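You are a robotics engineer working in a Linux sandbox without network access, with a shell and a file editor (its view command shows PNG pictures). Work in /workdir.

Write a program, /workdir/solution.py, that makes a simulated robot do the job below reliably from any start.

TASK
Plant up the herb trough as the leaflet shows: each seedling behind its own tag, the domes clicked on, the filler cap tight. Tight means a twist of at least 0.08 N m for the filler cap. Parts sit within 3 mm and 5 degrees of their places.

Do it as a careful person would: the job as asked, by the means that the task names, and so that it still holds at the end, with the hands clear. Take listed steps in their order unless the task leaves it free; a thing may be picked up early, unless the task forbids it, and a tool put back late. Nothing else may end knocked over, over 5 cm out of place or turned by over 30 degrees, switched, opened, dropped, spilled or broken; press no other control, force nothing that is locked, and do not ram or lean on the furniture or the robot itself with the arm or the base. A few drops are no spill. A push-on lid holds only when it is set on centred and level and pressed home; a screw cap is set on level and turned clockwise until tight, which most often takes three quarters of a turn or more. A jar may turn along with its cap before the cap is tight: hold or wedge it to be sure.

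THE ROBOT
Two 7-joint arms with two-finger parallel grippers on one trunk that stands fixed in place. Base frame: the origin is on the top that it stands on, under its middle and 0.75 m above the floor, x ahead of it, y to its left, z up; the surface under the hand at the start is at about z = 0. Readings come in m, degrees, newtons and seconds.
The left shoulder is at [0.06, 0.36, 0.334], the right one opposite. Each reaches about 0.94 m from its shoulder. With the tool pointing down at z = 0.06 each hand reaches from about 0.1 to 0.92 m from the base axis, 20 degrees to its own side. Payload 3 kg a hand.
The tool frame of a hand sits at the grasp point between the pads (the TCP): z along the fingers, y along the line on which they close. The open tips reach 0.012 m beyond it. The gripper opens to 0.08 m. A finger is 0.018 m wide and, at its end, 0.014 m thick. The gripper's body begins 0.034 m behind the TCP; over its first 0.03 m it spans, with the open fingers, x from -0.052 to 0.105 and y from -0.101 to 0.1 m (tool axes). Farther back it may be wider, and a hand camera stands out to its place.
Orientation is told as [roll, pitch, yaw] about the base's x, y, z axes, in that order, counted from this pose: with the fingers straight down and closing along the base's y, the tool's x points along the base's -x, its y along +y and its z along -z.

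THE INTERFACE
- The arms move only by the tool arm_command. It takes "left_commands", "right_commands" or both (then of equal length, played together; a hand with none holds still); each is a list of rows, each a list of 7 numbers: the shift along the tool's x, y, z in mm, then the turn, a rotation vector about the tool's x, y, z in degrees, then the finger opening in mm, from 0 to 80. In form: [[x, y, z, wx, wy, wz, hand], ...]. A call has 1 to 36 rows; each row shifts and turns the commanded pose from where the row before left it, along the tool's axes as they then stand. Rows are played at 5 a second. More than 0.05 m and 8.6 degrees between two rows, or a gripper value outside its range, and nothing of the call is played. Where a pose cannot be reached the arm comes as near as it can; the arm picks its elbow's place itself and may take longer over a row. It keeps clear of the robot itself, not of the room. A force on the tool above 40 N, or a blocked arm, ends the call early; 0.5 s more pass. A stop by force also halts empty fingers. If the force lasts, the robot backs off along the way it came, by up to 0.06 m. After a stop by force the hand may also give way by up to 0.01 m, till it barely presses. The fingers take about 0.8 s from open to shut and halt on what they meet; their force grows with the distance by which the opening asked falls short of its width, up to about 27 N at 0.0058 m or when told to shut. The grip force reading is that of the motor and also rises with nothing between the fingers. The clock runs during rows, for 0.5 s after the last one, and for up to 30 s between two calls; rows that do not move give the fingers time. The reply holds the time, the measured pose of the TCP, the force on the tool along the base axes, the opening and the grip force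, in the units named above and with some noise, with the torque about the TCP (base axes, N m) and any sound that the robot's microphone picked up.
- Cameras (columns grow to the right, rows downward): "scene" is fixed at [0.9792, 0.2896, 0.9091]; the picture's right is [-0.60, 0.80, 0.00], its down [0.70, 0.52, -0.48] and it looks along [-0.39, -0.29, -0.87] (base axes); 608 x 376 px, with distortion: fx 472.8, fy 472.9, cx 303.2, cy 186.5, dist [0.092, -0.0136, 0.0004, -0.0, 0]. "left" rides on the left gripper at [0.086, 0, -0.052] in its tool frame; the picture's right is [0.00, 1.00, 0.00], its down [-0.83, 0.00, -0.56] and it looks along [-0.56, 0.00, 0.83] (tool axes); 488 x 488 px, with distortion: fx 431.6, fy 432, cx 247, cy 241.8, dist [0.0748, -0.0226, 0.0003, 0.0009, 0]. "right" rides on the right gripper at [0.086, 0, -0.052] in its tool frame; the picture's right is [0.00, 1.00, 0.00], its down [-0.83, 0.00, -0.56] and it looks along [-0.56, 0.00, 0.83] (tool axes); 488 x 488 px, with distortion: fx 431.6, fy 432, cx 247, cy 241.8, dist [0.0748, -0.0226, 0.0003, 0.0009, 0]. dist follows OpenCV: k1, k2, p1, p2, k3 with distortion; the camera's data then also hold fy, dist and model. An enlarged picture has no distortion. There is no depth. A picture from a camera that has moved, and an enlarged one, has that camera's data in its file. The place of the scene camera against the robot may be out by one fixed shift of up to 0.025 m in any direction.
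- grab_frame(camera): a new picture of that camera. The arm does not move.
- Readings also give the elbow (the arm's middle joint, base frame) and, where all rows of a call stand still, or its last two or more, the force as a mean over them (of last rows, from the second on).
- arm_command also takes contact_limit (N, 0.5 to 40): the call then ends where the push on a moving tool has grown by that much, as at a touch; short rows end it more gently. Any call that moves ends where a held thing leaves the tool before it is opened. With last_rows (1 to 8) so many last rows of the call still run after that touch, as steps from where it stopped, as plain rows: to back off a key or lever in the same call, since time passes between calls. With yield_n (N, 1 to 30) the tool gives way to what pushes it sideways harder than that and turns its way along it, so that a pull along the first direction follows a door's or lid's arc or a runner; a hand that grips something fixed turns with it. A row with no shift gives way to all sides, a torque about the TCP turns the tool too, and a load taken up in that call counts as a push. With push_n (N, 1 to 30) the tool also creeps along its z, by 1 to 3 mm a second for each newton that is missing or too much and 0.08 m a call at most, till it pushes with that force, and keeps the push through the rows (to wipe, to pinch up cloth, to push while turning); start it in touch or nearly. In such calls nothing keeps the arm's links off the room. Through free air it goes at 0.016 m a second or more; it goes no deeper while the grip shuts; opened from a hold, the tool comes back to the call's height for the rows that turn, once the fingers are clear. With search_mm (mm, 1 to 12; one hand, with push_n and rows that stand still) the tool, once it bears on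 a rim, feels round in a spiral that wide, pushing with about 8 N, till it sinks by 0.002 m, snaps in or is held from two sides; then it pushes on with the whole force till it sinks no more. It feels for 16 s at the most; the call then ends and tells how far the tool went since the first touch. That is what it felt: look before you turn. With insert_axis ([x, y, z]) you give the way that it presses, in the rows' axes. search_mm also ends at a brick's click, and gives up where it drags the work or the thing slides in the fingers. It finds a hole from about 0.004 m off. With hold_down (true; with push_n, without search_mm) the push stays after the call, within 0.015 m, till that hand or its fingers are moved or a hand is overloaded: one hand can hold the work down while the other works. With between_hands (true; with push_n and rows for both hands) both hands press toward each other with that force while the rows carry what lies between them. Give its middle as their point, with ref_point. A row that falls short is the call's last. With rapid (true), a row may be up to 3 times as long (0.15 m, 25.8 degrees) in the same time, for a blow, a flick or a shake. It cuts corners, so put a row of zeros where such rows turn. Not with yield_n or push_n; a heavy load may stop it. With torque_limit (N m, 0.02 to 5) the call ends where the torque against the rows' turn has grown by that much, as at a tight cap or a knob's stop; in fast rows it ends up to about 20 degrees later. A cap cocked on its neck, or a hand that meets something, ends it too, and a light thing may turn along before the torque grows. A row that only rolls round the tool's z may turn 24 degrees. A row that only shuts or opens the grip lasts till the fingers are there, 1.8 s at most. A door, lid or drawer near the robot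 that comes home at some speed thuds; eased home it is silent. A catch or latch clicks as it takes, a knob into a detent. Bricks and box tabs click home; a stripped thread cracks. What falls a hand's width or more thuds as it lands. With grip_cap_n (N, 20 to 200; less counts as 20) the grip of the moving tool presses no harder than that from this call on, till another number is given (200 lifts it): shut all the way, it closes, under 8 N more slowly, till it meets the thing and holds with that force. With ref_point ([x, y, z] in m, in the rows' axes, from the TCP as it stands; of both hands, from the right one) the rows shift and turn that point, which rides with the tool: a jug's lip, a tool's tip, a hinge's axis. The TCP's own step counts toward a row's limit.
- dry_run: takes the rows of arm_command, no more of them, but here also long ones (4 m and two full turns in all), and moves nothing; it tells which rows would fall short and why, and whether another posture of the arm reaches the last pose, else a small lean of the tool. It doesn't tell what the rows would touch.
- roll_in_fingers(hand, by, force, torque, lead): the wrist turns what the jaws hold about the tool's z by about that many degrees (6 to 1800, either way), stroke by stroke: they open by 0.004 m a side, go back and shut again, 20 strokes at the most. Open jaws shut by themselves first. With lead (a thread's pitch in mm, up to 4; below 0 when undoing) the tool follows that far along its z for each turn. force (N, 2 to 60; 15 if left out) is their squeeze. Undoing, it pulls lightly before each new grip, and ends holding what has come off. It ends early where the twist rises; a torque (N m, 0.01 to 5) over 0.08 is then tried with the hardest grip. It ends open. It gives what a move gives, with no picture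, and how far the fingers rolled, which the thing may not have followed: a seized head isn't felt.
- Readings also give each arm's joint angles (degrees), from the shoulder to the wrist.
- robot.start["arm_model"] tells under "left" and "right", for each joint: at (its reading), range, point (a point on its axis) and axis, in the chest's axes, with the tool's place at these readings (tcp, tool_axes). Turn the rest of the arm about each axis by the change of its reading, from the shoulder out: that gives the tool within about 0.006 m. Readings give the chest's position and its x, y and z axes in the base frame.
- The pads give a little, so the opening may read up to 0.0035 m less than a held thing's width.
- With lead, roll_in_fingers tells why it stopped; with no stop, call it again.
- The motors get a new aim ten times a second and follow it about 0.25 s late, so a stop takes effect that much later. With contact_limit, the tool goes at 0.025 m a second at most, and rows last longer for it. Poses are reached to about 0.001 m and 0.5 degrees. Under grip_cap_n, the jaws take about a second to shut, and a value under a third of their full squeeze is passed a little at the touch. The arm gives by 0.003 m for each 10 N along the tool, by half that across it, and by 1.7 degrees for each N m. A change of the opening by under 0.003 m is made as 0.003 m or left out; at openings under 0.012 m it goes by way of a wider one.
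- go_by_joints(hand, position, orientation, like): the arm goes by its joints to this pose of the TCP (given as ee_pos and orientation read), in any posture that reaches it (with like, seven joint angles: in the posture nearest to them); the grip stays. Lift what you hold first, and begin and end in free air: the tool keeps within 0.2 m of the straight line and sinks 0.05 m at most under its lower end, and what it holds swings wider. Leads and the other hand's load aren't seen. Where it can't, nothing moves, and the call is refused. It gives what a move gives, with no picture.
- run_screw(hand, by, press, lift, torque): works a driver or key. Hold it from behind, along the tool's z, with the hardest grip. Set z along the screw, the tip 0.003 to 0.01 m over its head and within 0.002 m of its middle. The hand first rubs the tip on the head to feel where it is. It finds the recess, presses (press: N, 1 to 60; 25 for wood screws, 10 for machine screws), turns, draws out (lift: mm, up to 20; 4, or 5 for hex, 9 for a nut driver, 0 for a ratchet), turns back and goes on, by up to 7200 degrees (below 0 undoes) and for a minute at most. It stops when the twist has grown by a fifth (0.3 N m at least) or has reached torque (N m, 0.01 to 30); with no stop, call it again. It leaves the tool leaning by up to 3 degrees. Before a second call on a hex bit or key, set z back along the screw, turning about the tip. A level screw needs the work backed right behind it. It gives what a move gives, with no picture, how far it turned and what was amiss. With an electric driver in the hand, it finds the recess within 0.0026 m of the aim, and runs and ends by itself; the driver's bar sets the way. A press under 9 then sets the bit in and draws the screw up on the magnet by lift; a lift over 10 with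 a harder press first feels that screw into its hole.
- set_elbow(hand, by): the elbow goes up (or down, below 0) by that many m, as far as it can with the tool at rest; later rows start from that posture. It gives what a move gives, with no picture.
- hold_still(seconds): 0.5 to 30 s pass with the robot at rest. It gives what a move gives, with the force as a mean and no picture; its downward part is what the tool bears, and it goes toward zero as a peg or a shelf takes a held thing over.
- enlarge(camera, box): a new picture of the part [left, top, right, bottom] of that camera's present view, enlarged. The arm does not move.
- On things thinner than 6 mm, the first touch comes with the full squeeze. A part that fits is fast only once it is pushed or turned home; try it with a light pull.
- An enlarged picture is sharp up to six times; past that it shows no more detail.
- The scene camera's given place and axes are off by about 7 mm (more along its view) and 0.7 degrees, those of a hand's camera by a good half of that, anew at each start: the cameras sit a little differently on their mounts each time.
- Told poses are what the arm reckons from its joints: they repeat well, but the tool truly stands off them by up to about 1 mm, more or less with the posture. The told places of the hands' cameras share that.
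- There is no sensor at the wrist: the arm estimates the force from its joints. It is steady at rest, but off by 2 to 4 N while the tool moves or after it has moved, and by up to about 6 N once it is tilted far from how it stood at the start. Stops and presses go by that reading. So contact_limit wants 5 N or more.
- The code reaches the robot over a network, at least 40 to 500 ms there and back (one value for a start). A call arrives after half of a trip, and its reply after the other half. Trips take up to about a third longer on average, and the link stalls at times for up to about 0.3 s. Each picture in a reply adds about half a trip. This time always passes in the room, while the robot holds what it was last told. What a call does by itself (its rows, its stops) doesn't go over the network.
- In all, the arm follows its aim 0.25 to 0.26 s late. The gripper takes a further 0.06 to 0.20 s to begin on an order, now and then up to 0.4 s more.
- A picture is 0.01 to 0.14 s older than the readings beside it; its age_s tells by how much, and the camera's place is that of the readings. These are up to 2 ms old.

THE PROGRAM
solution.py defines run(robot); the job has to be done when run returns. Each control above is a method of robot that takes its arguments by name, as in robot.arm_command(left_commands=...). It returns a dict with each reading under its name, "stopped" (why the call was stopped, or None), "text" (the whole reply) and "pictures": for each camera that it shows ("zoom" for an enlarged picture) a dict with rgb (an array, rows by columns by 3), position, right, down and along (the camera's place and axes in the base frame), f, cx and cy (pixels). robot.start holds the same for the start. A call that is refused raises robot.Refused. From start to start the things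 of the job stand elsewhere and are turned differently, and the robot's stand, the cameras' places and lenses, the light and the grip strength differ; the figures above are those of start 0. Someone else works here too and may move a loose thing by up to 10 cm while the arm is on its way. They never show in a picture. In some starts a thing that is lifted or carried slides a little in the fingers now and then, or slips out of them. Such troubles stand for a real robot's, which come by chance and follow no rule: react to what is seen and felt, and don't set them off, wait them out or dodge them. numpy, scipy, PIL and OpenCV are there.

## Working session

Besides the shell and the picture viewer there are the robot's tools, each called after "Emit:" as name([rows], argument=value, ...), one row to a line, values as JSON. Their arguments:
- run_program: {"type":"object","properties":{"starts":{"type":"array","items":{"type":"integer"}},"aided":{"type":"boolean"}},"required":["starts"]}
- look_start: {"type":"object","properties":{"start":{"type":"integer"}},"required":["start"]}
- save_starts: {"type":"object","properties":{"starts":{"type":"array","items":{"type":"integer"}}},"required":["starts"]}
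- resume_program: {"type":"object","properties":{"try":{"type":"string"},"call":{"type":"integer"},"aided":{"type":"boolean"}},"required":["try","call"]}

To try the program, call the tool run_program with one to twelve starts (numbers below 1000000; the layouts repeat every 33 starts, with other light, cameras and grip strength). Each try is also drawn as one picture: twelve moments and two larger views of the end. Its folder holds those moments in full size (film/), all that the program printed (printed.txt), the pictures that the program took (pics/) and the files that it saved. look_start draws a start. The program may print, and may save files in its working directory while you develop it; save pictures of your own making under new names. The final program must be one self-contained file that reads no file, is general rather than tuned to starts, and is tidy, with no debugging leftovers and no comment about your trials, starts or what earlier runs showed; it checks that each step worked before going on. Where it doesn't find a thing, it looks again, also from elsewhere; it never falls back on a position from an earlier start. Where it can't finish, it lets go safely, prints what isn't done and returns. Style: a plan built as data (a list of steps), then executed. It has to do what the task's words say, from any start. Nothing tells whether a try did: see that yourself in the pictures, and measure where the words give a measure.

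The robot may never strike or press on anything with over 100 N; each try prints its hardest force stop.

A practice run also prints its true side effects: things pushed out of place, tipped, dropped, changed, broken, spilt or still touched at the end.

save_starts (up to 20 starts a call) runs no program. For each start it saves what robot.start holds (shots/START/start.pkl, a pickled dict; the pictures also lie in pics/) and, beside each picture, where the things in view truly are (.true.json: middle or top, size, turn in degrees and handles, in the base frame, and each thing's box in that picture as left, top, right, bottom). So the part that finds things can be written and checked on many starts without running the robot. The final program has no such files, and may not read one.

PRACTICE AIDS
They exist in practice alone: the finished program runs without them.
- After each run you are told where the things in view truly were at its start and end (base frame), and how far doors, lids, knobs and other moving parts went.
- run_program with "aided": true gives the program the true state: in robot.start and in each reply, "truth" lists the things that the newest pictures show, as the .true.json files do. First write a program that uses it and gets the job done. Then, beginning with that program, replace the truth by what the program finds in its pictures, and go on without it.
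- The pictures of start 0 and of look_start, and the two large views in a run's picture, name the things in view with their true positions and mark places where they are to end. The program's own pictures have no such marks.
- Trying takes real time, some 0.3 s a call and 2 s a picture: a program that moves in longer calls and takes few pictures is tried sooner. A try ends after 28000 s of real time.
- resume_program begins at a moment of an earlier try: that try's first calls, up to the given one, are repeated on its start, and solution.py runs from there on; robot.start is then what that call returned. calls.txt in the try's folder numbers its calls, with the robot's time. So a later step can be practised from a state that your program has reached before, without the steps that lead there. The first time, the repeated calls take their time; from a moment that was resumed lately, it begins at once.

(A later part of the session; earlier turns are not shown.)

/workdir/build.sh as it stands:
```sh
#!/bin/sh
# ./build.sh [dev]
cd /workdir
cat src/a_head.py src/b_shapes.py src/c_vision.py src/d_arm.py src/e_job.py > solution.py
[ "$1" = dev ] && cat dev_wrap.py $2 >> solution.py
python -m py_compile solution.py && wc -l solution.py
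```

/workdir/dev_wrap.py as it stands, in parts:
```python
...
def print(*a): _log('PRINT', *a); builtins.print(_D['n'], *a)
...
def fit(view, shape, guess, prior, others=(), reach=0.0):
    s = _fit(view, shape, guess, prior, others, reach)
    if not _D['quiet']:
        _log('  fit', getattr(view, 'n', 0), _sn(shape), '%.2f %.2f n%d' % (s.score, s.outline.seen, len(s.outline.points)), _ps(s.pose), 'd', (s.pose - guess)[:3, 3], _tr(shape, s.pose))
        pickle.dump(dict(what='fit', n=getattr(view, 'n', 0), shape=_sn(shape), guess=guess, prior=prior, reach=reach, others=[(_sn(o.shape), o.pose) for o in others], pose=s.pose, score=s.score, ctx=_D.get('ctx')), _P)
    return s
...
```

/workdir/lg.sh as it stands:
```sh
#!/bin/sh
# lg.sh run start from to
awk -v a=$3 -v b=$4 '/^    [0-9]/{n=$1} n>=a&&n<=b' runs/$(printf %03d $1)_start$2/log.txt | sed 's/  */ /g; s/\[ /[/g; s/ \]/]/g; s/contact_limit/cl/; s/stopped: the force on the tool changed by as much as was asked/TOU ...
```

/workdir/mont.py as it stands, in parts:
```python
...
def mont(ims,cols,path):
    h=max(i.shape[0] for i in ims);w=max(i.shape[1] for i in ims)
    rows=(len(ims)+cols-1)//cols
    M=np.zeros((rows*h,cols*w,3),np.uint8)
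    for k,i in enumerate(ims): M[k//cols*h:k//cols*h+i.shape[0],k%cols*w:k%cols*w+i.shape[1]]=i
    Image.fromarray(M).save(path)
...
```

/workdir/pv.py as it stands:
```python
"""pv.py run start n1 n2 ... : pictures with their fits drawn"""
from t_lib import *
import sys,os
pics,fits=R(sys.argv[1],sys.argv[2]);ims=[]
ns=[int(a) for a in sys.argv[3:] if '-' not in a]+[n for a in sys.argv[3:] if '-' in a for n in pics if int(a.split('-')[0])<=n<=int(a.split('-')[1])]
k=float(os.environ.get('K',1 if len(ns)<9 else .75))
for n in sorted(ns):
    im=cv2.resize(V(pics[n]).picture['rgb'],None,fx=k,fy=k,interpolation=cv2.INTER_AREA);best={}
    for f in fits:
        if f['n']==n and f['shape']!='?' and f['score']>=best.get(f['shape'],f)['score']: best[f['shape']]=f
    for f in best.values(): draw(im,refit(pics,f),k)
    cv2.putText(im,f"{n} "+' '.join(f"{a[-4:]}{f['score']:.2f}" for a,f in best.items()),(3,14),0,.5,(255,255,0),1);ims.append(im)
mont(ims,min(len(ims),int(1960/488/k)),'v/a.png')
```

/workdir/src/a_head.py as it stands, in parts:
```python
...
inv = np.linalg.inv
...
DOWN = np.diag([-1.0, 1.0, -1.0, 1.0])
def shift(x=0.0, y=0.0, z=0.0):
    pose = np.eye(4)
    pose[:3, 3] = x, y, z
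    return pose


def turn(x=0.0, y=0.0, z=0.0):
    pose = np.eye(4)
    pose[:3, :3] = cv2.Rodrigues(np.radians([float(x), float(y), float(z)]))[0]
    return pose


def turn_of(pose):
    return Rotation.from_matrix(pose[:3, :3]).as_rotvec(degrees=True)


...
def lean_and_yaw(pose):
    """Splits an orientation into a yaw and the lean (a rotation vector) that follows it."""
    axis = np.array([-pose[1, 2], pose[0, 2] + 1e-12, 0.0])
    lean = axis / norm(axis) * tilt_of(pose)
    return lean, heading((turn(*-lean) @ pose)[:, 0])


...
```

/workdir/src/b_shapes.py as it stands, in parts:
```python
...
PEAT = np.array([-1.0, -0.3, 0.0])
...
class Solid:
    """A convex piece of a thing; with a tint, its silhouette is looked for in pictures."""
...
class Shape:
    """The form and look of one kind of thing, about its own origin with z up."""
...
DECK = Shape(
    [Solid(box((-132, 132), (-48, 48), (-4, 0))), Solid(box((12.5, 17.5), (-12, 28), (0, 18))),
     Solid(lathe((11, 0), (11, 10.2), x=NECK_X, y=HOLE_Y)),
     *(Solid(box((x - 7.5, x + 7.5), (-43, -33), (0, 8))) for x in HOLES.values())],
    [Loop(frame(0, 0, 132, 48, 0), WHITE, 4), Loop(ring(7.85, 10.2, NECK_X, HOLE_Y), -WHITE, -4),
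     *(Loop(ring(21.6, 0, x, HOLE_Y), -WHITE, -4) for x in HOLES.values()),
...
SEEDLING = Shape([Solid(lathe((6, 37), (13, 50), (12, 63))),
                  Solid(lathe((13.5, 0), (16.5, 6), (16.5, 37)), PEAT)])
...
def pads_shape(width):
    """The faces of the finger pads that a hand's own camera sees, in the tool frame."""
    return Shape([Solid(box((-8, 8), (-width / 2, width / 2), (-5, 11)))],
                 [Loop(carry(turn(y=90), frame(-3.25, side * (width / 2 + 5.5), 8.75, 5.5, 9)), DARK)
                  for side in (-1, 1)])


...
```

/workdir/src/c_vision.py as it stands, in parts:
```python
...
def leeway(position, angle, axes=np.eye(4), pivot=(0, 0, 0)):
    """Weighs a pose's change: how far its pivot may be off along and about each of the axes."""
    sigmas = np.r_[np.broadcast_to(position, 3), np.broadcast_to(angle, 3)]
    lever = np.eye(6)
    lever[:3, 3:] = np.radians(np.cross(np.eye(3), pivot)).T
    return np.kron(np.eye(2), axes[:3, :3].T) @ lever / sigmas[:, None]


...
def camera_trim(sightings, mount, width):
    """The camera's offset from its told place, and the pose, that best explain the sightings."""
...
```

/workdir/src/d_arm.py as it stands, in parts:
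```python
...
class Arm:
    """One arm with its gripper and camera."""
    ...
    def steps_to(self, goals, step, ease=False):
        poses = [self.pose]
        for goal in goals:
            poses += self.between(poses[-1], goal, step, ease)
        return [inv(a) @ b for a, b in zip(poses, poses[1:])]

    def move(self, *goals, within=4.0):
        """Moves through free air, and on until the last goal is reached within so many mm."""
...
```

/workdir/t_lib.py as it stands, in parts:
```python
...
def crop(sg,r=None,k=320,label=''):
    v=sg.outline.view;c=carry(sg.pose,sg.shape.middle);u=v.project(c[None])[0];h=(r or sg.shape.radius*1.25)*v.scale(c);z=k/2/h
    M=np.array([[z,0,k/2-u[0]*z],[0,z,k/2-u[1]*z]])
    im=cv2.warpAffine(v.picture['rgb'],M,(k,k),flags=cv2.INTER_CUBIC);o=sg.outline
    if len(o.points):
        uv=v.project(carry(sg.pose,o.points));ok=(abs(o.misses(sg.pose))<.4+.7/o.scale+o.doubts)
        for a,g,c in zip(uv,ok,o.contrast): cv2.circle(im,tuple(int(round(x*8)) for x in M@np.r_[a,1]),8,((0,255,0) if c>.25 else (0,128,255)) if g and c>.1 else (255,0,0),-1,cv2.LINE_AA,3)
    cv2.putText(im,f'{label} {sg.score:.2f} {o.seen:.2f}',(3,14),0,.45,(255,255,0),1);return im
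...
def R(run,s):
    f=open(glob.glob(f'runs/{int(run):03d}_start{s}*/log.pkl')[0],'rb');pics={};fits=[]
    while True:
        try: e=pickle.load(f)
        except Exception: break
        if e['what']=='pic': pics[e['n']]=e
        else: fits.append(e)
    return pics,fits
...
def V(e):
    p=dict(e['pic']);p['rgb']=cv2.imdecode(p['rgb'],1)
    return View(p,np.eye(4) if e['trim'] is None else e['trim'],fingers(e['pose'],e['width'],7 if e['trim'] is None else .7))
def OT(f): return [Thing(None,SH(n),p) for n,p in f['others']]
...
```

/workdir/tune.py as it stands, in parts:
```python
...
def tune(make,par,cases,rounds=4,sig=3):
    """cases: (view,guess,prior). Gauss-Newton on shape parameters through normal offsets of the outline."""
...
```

```bash
cd /workdir && ./lg.sh 14 3 172 196; ./lg.sh 14 3 228 262
```

```text
 172 l 22 [447. -30.7 313.3] [-0.2 20. -60.9] F [0.3 0.2 0.8] w56.0 g0.1 
 fit 173 deck 0.98 0.71 n157 [456.2 -48.7 53.] y84.8 l[0.2 0.9] d [-0.9 -1.2 -7.8] ERR [0.3 -0.8 -7.] ty84 tt0
 fit 173 deck 1.00 0.71 n158 [456.2 -48.8 53.] y84.8 l[0.3 0.9] d [-0. -0. 0.] ERR [0.3 -0.8 -7.] ty84 tt0
 trims [(array([1.8, 2.5, -4.4]), [0.5, 0.08, 0.93]), (array([3.2, -0.5, 1.5]), [0.18, -0.14, -0.33])]
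> pick left pot t398 r436
 174 l 34 [385.3 -312. 124.6] [-0.1 -0.2 166.] F [1.6 1.5 -1.4] w66.1 g0.1 
 fit 175 pot 0.75 1.00 n202 [381.4 -313.1 1.5] y1.2 l[-0.3 -0.8] d [-3.5 -1.2 -3.] ERR [-3. -1.9 -4.] ty-94 tt0
 176 l 2 [381.3 -312.4 124.7] [-0.1 -0.2 166.] F [2.3 1.8 -2.3] w66.1 g0.0 
 177 l 2 [381.5 -313.3 125.5] [0.2 0.3 166.] F [1.4 1.7 -1.6] w66.1 g0.1 
 178 l 2 [381.3 -313.4 124.7] [0.1 0.2 166.] F [1.5 1.4 -1.6] w66.1 g0.1 
 179 l 10 {'cl': 8} [381. -313.3 86.3] [-0.2 -0.3 165.6] F [-0.3 1.2 0.3] w66.1 g0.0 
 fit 180 pot 0.69 1.00 n206 [380.8 -312.8 1.8] y0.4 l[-0.3 -0.5] d [-0.6 0.3 0.3] ERR [-3.5 -1.7 -3.7] ty-94 tt0
 181 l 2 [380.4 -312. 87.3] [-0.2 -0.3 166.1] F [0.2 0.7 0.3] w66.1 g0.0 
 182 l 2 [381. -313. 87.] [0.2 0.4 165.6] F [0.6 1. 0.1] w66.1 g0.2 
 183 l 8 {'cl': 8} [380.7 -313.1 57.] [0. -0.1 165.9] F [2.7 2.7 1.] w66.1 g0.0 
 184 l 2 [380.6 -312.9 58.2] [0. -0.1 165.9] F [2.4 2.6 0.5] w66.1 g0.1 
 185 l 3 [380.6 -312.9 58.1] [0. -0.1 165.9] F [2.6 2.6 0.6] w54.4 g34.1 
PRINT pot: the fingers did not close on the pot
> recover pot(50.0, 8.0, -38.5) t421 r453
 186 l 3 [380.6 -312.9 58.] [0. -0.1 165.9] F [2.5 2.6 0.5] w56.3 g0.0 
 187 l 4 [380.2 -313.2 118.] [0. -0.1 165.9] F [2.1 0.4 -1.1] w56.3 g0.0 
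> fit_part pot(50.0, 8.0, -38.5) t424 r456
 188 l 36 [399.7 535.6 356.] [0.2 0.1 -5.] F [0.7 -0.2 0.2] w56.3 g0.2 
 189 l 6 [400. 557.6 361.8] [0.2 0. -0.2] F [0.1 -0.6 0.2] w56.3 g0.1 
 190 r 13 [421.4 -305.6 238.5] [-0.2 34. 8.1] F [-1.9 -1.1 -0.6] w56.0 g0.1 
> take_in t438 r466
 missing ['basil tag', 'red kale tag']
> choose pot t438 r466
 192 r 13 [401. -558.6 359.8] [0. 0.3 0.1] F [-0.1 -1. -0.2] w56.0 g0.1 
> pick left pot t444 r472
 193 l 35 [388.6 -314.7 126.3] [-0.2 -0.2 -148.1] F [1.2 -0.2 0.8] w66.4 g0.0 
 194 l 2 [384.2 -313.8 125.4] [0. 0.3 -148.9] F [1.6 -0.7 0.6] w66.4 g0.1 
 fit 195 pot 0.05 1.00 n207 [390.8 -302.3 4.] y1.4 l[0. 0.1] d [6.3 11.9 -0.3] ERR [-30.1 57.7 -1.5] ty-92 tt0
PRINT pot: the pot is not where it was
> recover pot(50.0, 8.0, -38.5) t453 r479
 196 l 4 [384.7 -313.6 185.3] [0. 0.3 -148.9] F [1.4 1.6 -0.7] w66.4 g0.1 
> fit_part pot(50.0, 8.0, -38.5) t455 r480
 228 l 16 [565.6 248.2 239.] [0.3 34.3 -12.] F [1.5 1.3 -0.2] w66.4 g0.0 
> take_in t522 r553
 scene dome [435.6 365.4 -10.9] y-0.5 l[0.6 1.1]
 scene basil tag [615.7 333.6 -4.] y81.3 l[-0.2 0.4]
 scene red kale tag [601.4 248.3 -0.7] y81.4 l[0. 0.8]
> choose basil seedling t522 r554
> pick left basil seedling t522 r555
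 230 l 20 [523.7 261.3 107.2] [-0.5 0.1 -60.2] F [1.4 1.9 1.4] w50.4 g0.0 
 fit 231 basil seedling 1.00 1.00 n60 [526.5 257.6 1.8] y-3.0 l[0.3 0.2] d [4.4 -2.9 0.4] ERR [3.6 -0.6 -2.7] ty82 tt0
 232 l 2 [525.9 257.5 107.2] [-0.1 -0.1 -60.2] F [0.9 1.9 1.5] w50.4 g0.0 
 233 l 2 [526.9 257.4 107.2] [-0.1 -0.1 -60.2] F [1.1 1.6 1.2] w50.4 g0.1 
 234 l 9 {'cl': 8} [527. 257.8 73.6] [0.2 0.3 -60.2] F [1.9 1.3 0.2] w50.4 g0.0 
 fit 235 basil seedling 0.91 1.00 n62 [526.4 257.5 2.2] y-0.2 l[0.2 0.] d [-0.1 -0.1 0.4] ERR [3.4 -0.6 -2.3] ty82 tt0
 236 l 2 [526.7 257. 73.5] [-0.1 -0.1 -60.2] F [1.8 1.1 0.4] w50.4 g0.1 
 237 l 8 {'cl': 8} [526.5 257.6 42.9] [-0.1 -0.1 -60.1] F [2.3 -0.5 0.2] w50.4 g0.0 
 238 l 2 [526.5 257.8 43.1] [-0.1 -0.1 -60.2] F [2.4 -0.5 0.3] w50.4 g0.1 
 239 l 3 [525.5 257.6 42.8] [-0.1 -0.1 -59.7] F [2.8 -0.2 0.5] w30.1 g1.9 
 240 l 6 {'cl': 30} [525.9 258. 65.7] [-0.1 -0.1 -59.7] F [1. 1.2 0.6] w30.1 g2.1 
 241 l 3 [526. 256.6 87.7] [0.1 0.3 -60.1] F [1.3 0.2 -0.4] w30.1 g2.1 
 held 242 ERR [1.2 -1.6 -2.3] ty81 tt1
> sight_load left t544 r574
 fit 242 basil seedling 0.52 0.65 n44 [526.8 256.8 47.5] y-0.2 l[0.5 -0.1] d [0.6 0.2 0.3] ERR [1.8 -1.5 -2.] ty81 tt1
 fit 242 basil seedling 0.80 0.82 n55 [532.8 249.6 36.1] y-0.2 l[0.2 -0.4] d [6.6 -7. -11.1] ERR [7.6 -8.6 -13.4] ty81 tt1
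 fit 242 basil seedling 0.80 0.83 n55 [533.1 249.1 35.8] y-0.1 l[-1.4 -1.3] d [4. -2.5 -11.8] ERR [7.4 -8.1 -13.7] ty81 tt1
 fit 242 basil seedling 0.36 0.65 n47 [527.5 257.8 48.5] y-0.2 l[6.4 3.] d [4.1 -3.7 0.9] ERR [4.2 -3.7 -1.3] ty81 tt1
 fit 242 basil seedling 0.83 0.83 n53 [533.5 248.4 35.3] y-0.1 l[-4.2 -2.9] d [1.7 1.5 -13.5] ERR [6.9 -7.3 -14.3] ty81 tt1
 fit 242 basil seedling 0.38 0.66 n48 [526.6 258.6 48.8] y-0.2 l[10.5 5.5] d [5.9 -7.7 0.1] ERR [4.6 -5.1 -1.4] ty81 tt1
> set_in left basil seedling(-90.0, 8.0, -12) t544 r574
 243 l 27 [439.1 -129.5 153.1] [-0.6 5.4 -95.7] F [0.5 2.3 -0.6] w30.1 g1.8 
 held 244 ERR [1.3 -8.7 -15.4] ty45 tt6
> sight_load left t551 r583
 fit 244 basil seedling 0.54 0.81 n52 [440.1 -136.1 100.3] y-35.6 l[-0.1 0.5] d [-0.1 -0.4 0.2] ERR [1.3 -9.1 -15.2] ty45 tt6
 fit 244 basil seedling 0.48 0.95 n63 [440.6 -131. 86.4] y-35.7 l[8.6 -0.7] d [0.5 4.7 -13.7] ERR [1.3 -8.7 -29.5] ty45 tt6
 fit 244 basil seedling 0.59 0.89 n54 [439.9 -136.7 92.4] y-35.6 l[-1.3 0.7] d [0.5 6.3 -9.1] ERR [1.3 -9. -23.1] ty45 tt6
 fit 244 basil seedling 0.49 0.94 n65 [440.6 -129.7 87.9] y-35.7 l[11.6 -0.8] d [-0.2 -1.4 -11.9] ERR [1.2 -9.1 -28.3] ty45 tt6
 fit 244 basil seedling 0.53 0.83 n50 [440. -137.6 99.8] y-35.6 l[-6.6 0.9] d [1.2 12.5 -4.2] ERR [1.4 -7. -15.9] ty45 tt6
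 fit 244 basil seedling 0.49 0.94 n68 [440.9 -128.3 88.4] y-35.8 l[14.3 -1.2] d [-0.8 -7.4 -12.] ERR [1.2 -9.1 -28.1] ty45 tt6
 fit 244 deck 0.86 0.27 n216 [459.5 -46.4 58.9] y83.9 l[0.5 0.6] d [2.5 0.5 -1.3] ERR [3.6 1.6 -1.1] ty84 tt0
 fit 244 pot 0.85 0.71 n142 [440.9 -138.5 19.7] y83.6 l[0.5 0.6] d [-0.8 -3.4 -0.] ERR [2.1 -1.8 -1.8] ty130 tt0
 245 l 4 [439.9 -132.5 130.8] [-0.7 5.9 -96.3] F [1. 0.5 -0.1] w30.1 g2.0 
 246 l 2 [440.6 -133.5 131.1] [-0.8 6.4 -96.3] F [1.3 0.2 0.6] w30.1 g1.4 
 247 l 2 [440.8 -132.4 131.] [-0.7 5.9 -96.2] F [1.8 0.1 0.1] w30.1 g2.5 
 held 248 ERR [0.8 -8.9 -14.7] ty45 tt6
> sight_load left t555 r589
 fit 248 basil seedling 0.49 0.84 n54 [441.6 -136.6 76.4] y-36.2 l[1.3 0.4] d [0. 2.1 -1.4] ERR [0.8 -7.3 -16.1] ty45 tt6
 fit 248 basil seedling 0.57 0.90 n62 [441.8 -134.7 67.6] y-36.2 l[7.3 -0.1] d [0.3 4. -10.2] ERR [0.8 -8.7 -25.2] ty45 tt6
 fit 248 basil seedling 0.53 0.89 n56 [441.8 -136.3 67.8] y-36.2 l[3.6 0.1] d [1. 9.7 -11.4] ERR [0.9 -8.3 -24.8] ty45 tt6
 fit 248 basil seedling 0.47 0.86 n61 [442.1 -134.5 73.3] y-36.2 l[9.5 -0.5] d [-0.3 -3.2 -4.1] ERR [0.8 -9.7 -19.6] ty45 tt6
 fit 248 basil seedling 0.48 0.75 n46 [441.4 -140.6 84.9] y-36.1 l[-7.4 1.3] d [1.4 12.4 3.3] ERR [1.1 -6.6 -7.9] ty45 tt6
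 fit 248 basil seedling 0.35 0.86 n64 [442.7 -131. 77.1] y-36.2 l[15.4 -1.3] d [-0.5 -7.1 -1.] ERR [1. -9.3 -16.5] ty45 tt6
 fit 248 deck 1.00 0.27 n249 [458.9 -50.5 58.5] y83.9 l[0.6 0.6] d [-0.6 -4.1 -0.4] ERR [3. -2.6 -1.5] ty84 tt0
 fit 248 pot 0.52 0.64 n129 [440.6 -140.4 19.2] y83.6 l[0.6 0.5] d [0.3 2.2 -0.] ERR [1.8 -3.7 -2.3] ty130 tt0
 249 l 3 [440.4 -138.1 132.] [-1.1 5. -96.3] F [2.4 1.5 -1.4] w30.1 g2.2 
 250 l 2 [439.4 -137.8 131.7] [-0.6 5.1 -96.2] F [2. 0.7 -1.5] w30.1 g1.7 
 251 l 2 [440.5 -139.1 131.5] [-0.6 5.1 -96.2] F [2.1 1.4 -1.7] w30.1 g1.8 
 held 252 ERR [1.9 -7.9 -16.3] ty45 tt5
> sight_load left t559 r594
 fit 252 basil seedling 0.47 0.84 n54 [441.7 -144.9 76.7] y-36.2 l[0.3 0.6] d [0. -1.2 -0.5] ERR [2. -9. -16.8] ty45 tt5
 fit 252 basil seedling 0.46 0.94 n63 [444. -135. 69.5] y-36.1 l[8.4 -0.7] d [2.4 8.6 -7.7] ERR [3.6 -3.6 -24.4] ty45 tt5
 fit 252 basil seedling 0.54 0.92 n58 [441.8 -143.4 66.9] y-36.2 l[3.9 0.] d [0.9 7.8 -11.5] ERR [1.8 -9.5 -26.6] ty45 tt5
 fit 252 basil seedling 0.39 0.93 n66 [443.4 -135.7 67.5] y-36.2 l[12.4 -1.3] d [1. 0.4 -9.6] ERR [2.7 -6.4 -26.8] ty45 tt5
 fit 252 basil seedling 0.47 0.74 n45 [441.6 -146.9 85.4] y-36.1 l[-7.8 1.] d [1.5 11.5 4.7] ERR [2.1 -6.6 -8.4] ty45 tt5
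 fit 252 basil seedling 0.40 0.95 n69 [443.1 -135.1 68.5] y-36.3 l[17.3 -1.9] d [-0.2 -6.6 -9.4] ERR [2.1 -8.4 -26.4] ty45 tt5
 fit 252 deck 1.00 0.28 n279 [459.2 -50.3 58.6] y83.9 l[0.6 0.5] d [0.4 0.2 0.1] ERR [3.3 -2.4 -1.4] ty84 tt0
 fit 252 pot 0.62 0.69 n140 [441.1 -139.6 19.4] y83.6 l[0.6 0.5] d [0.5 2.9 -0.] ERR [2.3 -2.9 -2.1] ty130 tt0
 253 l 3 [439.8 -134.1 132.2] [-0.6 5.6 -96.2] F [1.1 1. -0.8] w30.1 g2.6 
 254 l 2 [440.8 -133.9 132.5] [-0.6 5.1 -96.2] F [1.2 0.6 -0.7] w30.1 g1.8 
 held 255 ERR [1.1 -8.1 -17.1] ty45 tt5
> sight_load left t562 r598
 fit 255 basil seedling 0.48 0.87 n55 [441.9 -139.1 75.9] y-36.1 l[0.9 0.7] d [0.1 0.9 -1.5] ERR [1.3 -7.6 -18.6] ty45 tt5
 fit 255 basil seedling 0.52 0.94 n63 [442.2 -135.7 66.8] y-36.2 l[8.6 -0.5] d [0.4 4.3 -10.6] ERR [1. -8.4 -28.1] ty45 tt5
 fit 255 basil seedling 0.54 0.92 n58 [441.8 -139.2 68.5] y-36.2 l[2.4 0.3] d [0.8 8.4 -10.3] ERR [0.9 -8.5 -26.1] ty45 tt5
 fit 255 basil seedling 0.59 0.93 n65 [442.1 -134. 67.4] y-36.2 l[11.5 -0.6] d [-0.5 -1.7 -9.6] ERR [0.8 -8.3 -27.7] ty45 tt5
 fit 255 basil seedling 0.49 0.74 n45 [441.5 -142.9 86.5] y-36.1 l[-8.5 1.4] d [1.3 11.9 5.3] ERR [1.3 -6.3 -8.3] ty45 tt5
 fit 255 basil seedling 0.39 0.86 n63 [442.4 -133.3 76.] y-36.2 l[16. -1.1] d [-1. -8.6 -1.8] ERR [0.8 -10. -19.8] ty45 tt5
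 fit 255 deck 1.00 0.28 n271 [459. -50.4 58.6] y83.9 l[0.5 0.5] d [-0.2 -0.1 -0.] ERR [3.1 -2.5 -1.4] ty84 tt0
 fit 255 pot 0.76 0.67 n136 [441. -139.4 19.3] y83.6 l[0.5 0.5] d [0.1 0.3 -0.] ERR [2.3 -2.7 -2.2] ty130 tt0
 256 l 3 [440.1 -133.9 133.9] [-0.6 5.1 -96.2] F [0.9 0.6 -1.1] w30.1 g1.8 
 257 l 2 [440. -135. 133.7] [0. 4.6 -95.7] F [2. 1.5 -0.8] w30.1 g2.1 
 258 l 2 [440.1 -133.8 134.2] [-0.5 4.6 -96.6] F [1. 1.1 0.] w30.1 g2.0 
 259 l 13 {'cl': 6} [439.9 -134.6 109.1] [-0.6 4.6 -96.1] F [0.2 -0.3 0.4] w30.1 g2.1 stopped in row 13 (left hand): the force on the tool changed by as much as was asked; the commanded pose
PRINT basil seedling: the basil seedling did not go down into its seat
> recover basil seedling(-90.0, 8.0, -12) t570 r609
 260 l 3 [440. -133.6 109.3] [0. 4.6 -96.1] F [0. 0.2 0.2] w41.0 g0.1 
 261 l 4 [439.9 -133.9 169.4] [0. 4.7 -96.1] F [1.7 1. -0.4] w41.0 g0.1 
> fit_part basil seedling(-90.0, 8.0, -12) t573 r614
 262 l 29 [400.1 557.8 361.3] [0.2 0.1 -0.1] F [1.1 -0.4 -1.1] w41.0 g0.1 
```

```bash
cd /workdir && ./lg.sh 14 3 164 171 | grep -v "d \[-\?0\. -\?0\."; grep -m2 "stopped in row" runs/014_start3/log.txt | cut -c100-500; K=1 python pv.py 14 3 166-173 175 242 244 255
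```

```text
 164 r 13 [401.2 -558.4 359.8] [0.1 0.4 0.1] F [-0.4 -1.6 0.1] w56.0 g0.1 
> calibrate left t372 r415
 165 l 3 [400.2 558.6 359.2] [-0.1 0. 0.] F [0.1 2. 1.] w56.0 g0.1 
 166 l 26 [476.4 -84.9 270.9] [0. 34. -60.7] F [3.1 0.3 0.2] w56.0 g0.1 
 fit 167 deck 1.00 0.66 n166 [455.5 -46.7 52.9] y84.8 l[-0.1 0.3] d [-1.6 0.8 -8.] ERR [-0.4 1.3 -7.1] ty84 tt0
 168 l 25 [415.5 -59.2 201.1] [0. 0.1 14.1] F [1.3 2.6 0.4] w56.0 g0.0 
 fit 169 deck 0.98 0.52 n163 [459.6 -47. 53.7] y84.5 l[-0.7 0.4] d [2.5 0.6 -7.1] ERR [3.6 1.1 -6.3] ty84 tt0
 170 l 33 [488. -16.1 200.8] [0.2 0.2 -135.6] F [1.8 0.2 -0.9] w56.0 g0.1 
 fit 171 deck 0.72 0.63 n205 [457.5 -47. 62.9] y84.0 l[0.9 -4.5] d [0.4 0.5 2.] ERR [0.9 0.9 2.8] ty84 tt0
 fit 171 deck 0.67 0.65 n213 [457.7 -47.2 63.7] y83.8 l[1. -5.] d [0.2 -0.2 0.8] ERR [1.1 0.7 3.6] ty84 tt0
g33.9 stopped in row 10 (right hand): the force on the tool changed by as much as was asked; the commanded pose now lies on the row's line, as far along as the tool got
0 g34.0 stopped in row 12 (right hand): the force on the tool changed by as much as was asked; the commanded pose now lies on the row's line, as far along as the tool got
```

View /workdir/v/a.png

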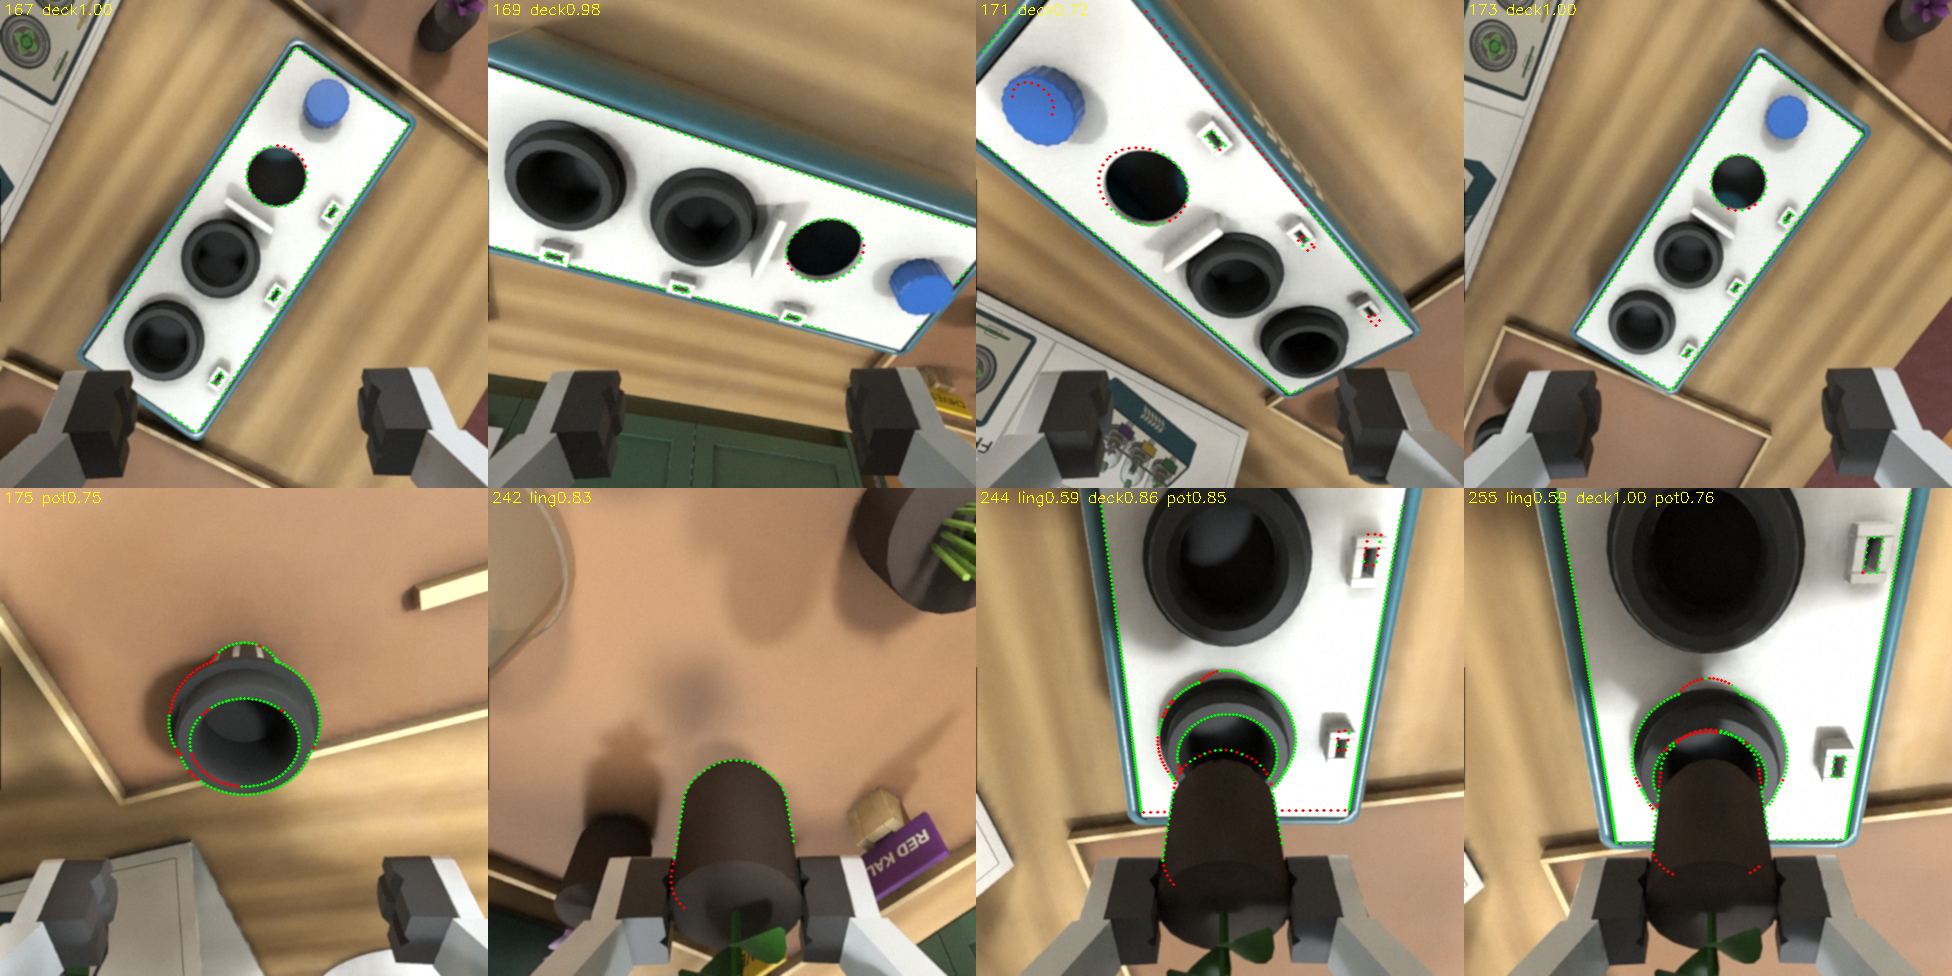

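```bash
cd /workdir
cat > /tmp/probe.py <<'E'
def run(robot):
    a=Arm(robot,'right');a.move(shift(420,-360,200)@DOWN)
    for yaw in(0,90,180):
      for lean in(0,15,30):
        row=[]
        for x in(340,300,260,230,200,170):
            g=shift(x,-360,56)@turn(y=lean)@turn(z=yaw)@DOWN
            st=a.steps_to([shift(z=65)@g,g],45)
            t=robot.dry_run(right_commands=[[*map(float,s[:3,3]),*map(float,turn_of(s)),80] for s in st])['text']
            row.append('ok' if 'every' in t else t[t.index('(')+7:].replace(' at its end (1 is at the shoulder); short by','').split(';')[0][:38])
        builtins.print(yaw,lean,row)
E
./build.sh dev /tmp/probe.py
cat > t9.py <<'E'
from tune import *
pics,fits=R(14,3)
for side,ns in(('right',(36,38,40,42)),('left',(167,169,171,173))):
    S=[]
    for n in ns:
        f=[f for f in fits if f['n']==n][0];v=V(pics[n]);ray=v.pose[:3,2]
        c=[fit(v,DECK,shift(*ray*d)@f['guess'],leeway(15,1),OT(f),16) for d in(-9,0,9)];print([round(s.score,2) for s in c],end=' ')
        S.append(max(c,key=lambda s:s.score))
    trim,pose=camera_trim(S,None,None);print('\n',trim[:3,3],turn_of(trim),pose[:3,3],lean_and_yaw(pose))
    C=[]
    for n in ns:
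        pics[n]['trim']=trim;v=V(pics[n]);v.fingers=[];sg=fit(v,pads_shape(pics[n]['width']),pics[n]['pose'],leeway(3,.1));d=inv(pics[n]['pose'])@sg.pose;print(round(sg.score,2),d[:3,3]);C.append(sg)
    if side=='left':
        pics[242]['trim']=trim;v=V(pics[242]);g=shift(525,258.3,49.5)@turn(z=-60)
        S=tune(lambda a,b:Shape([SEEDLING.solids[0],Solid(SEEDLING.solids[1].points*(a/16.5,b/16.5,1),PEAT)]),dict(a=16.5,b=15),[(v,g,leeway(.5,.5),())])
        ims+=[crop(C[0],50,600),crop(S[0],k=600)]
    else: ims=[crop(C[1],50,600)]
mont(ims,3,'v/a.png')
E
python t9.py
```

```text
1339 solution.py
[0.56, 1.0, 1.0] [1.0, 1.0, 1.0] [1.0, 1.0, 1.0] [1.0, 1.0, 1.0] 
 [ 3.17 -0.53  1.48] [ 0.18 -0.14 -0.34] [ 485.09 -424.6    18.94] (array([-0.1, -0. ,  0. ]), -176.62681005565202)
0.5 [-3.77 -0.28 -0.36]
0.5 [-3.72 -0.29  1.29]
0.56 [-3.77 -0.22 -0.44]
0.51 [-3.8  -0.25 -0.39]
[0.53, 1.0, 1.0] [0.31, 0.98, 0.98] [0.67, 0.8, 0.97] [0.67, 1.0, 1.0] 
 [-0.68 -0.2  -7.57] [-0.24  0.16  0.37] [456.18 -47.85  60.4 ] (array([-0.04,  0.14,  0.  ]), 84.47154483403004)
0.54 [-3.76  0.02  1.21]
0.53 [-3.73  0.03  1.11]
0.51 [-3.88 -0.02  1.31]
0.5 [-3.79  0.03  1.25]
{'a': 16.5, 'b': 15.0} score 0.948 1
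{'a': 16.45, 'b': 14.98} score 0.948 1
{'a': 16.46, 'b': 14.98} score 0.948 1
{'a': 16.46, 'b': 14.98} score 0.948 1
```

Emit:
run_program(starts=[3], aided=true)

```text
start 3: the program ran to its end; ended at 15 s after 55 calls; force stops 0; side effects: none; picture: runs/015_start3/film.png
truly, at the start (base frame, m): herb trough middle [0.456, -0.047, 0.031], turned 84.0 degrees; pot deck middle [0.484, -0.424, 0.025], turned -177.0 degrees; wick pot middle [0.574, -0.235, 0.032], turned 152.0 degrees; basil seedling middle [0.523, 0.258, 0.036], turned 82.0 degrees; basil tag middle [0.615, 0.331, 0.025], turned 82.0 degrees; wick pot middle [0.478, -0.318, 0.032], turned 93.0 degrees; chive seedling middle [0.536, 0.343, 0.038], turned 82.0 degrees; chive tag middle [0.59, 0.163, 0.025], turned 82.0 degrees; wick pot middle [0.384, -0.311, 0.032], turned -94.0 degrees; red kale seedling middle [0.511, 0.174, 0.035], turned 82.0 degrees; red kale tag middle [0.602, 0.247, 0.025], turned 82.0 degrees; filler cap middle [0.459, -0.249, 0.013], turned 128.0 degrees; clear dome middle [0.417, 0.188, 0.047], turned 82.0 degrees; clear dome middle [0.429, 0.272, 0.047], turned 82.0 degrees; clear dome middle [0.442, 0.356, 0.047], turned 82.0 degrees; parts tray middle [0.513, 0.26, 0.012], turned 82.0 degrees
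truly, at the end (base frame, m): herb trough middle [0.456, -0.047, 0.031], turned 84.0 degrees; pot deck middle [0.484, -0.424, 0.025], turned -177.0 degrees; wick pot middle [0.574, -0.235, 0.032], turned 152.0 degrees; basil seedling middle [0.523, 0.258, 0.036], turned 82.0 degrees; basil tag middle [0.615, 0.331, 0.025], turned 82.0 degrees; wick pot middle [0.478, -0.318, 0.032], turned 93.0 degrees; chive seedling middle [0.536, 0.343, 0.038], turned 82.0 degrees; chive tag middle [0.59, 0.163, 0.025], turned 82.0 degrees; wick pot middle [0.384, -0.311, 0.032], turned -94.0 degrees; red kale seedling middle [0.511, 0.174, 0.035], turned 82.0 degrees; red kale tag middle [0.602, 0.247, 0.025], turned 82.0 degrees; filler cap middle [0.459, -0.249, 0.013], turned 128.0 degrees; clear dome middle [0.417, 0.188, 0.047], turned 82.0 degrees; clear dome middle [0.429, 0.272, 0.047], turned 82.0 degrees; clear dome middle [0.442, 0.356, 0.047], turned 82.0 degrees; parts tray middle [0.48, -0.354, 0.007], turned 93.0 degrees
0 0 ['ok', " the arm would meet the robot's body", " the arm would meet the robot's body", " the arm would meet the robot's body", " the arm would meet the robot's body", " the arm would meet the robot's body"]
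0 15 ['ok', 'ok', " the arm would meet the robot's body", " the arm would meet the robot's body", " the arm would meet the robot's body", " the arm would meet the robot's body"]
0 30 ['ok', 'ok', 'ok', 'ok', " the arm would meet the robot's body", " the arm would meet the robot's body"]
90 0 ['ok', ": the arm would meet the robot's body", " the arm would meet the robot's body", " the arm would meet the robot's body", " the arm would meet the robot's body", " the arm would meet the robot's body"]
90 15 ['ok', 'ok', ": the arm would meet the robot's body", ": the arm would meet the robot's body", " the arm would meet the robot's body", " the arm would meet the robot's body"]
90 30 ['ok', 'ok', 'ok', 'ok', ": the arm would meet the robot's body", ": the arm would meet the robot's body"]
180 0 [": the arm would meet the robot's body", ": the arm would meet the robot's body", ": the arm would meet the robot's body", ": the arm would meet the robot's body", ": the arm would meet the robot's body", " the arm would meet the robot's body"]
180 15 ['ok', 'ok', ": the arm would meet the robot's body", ": the arm would meet the robot's body", ": the arm would meet the robot's body", ": the arm would meet the robot's body"]
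180 30 ['ok', 'ok', 'ok', 'ok', ": the arm would meet the robot's body", ": the arm would meet the robot's body"]
```

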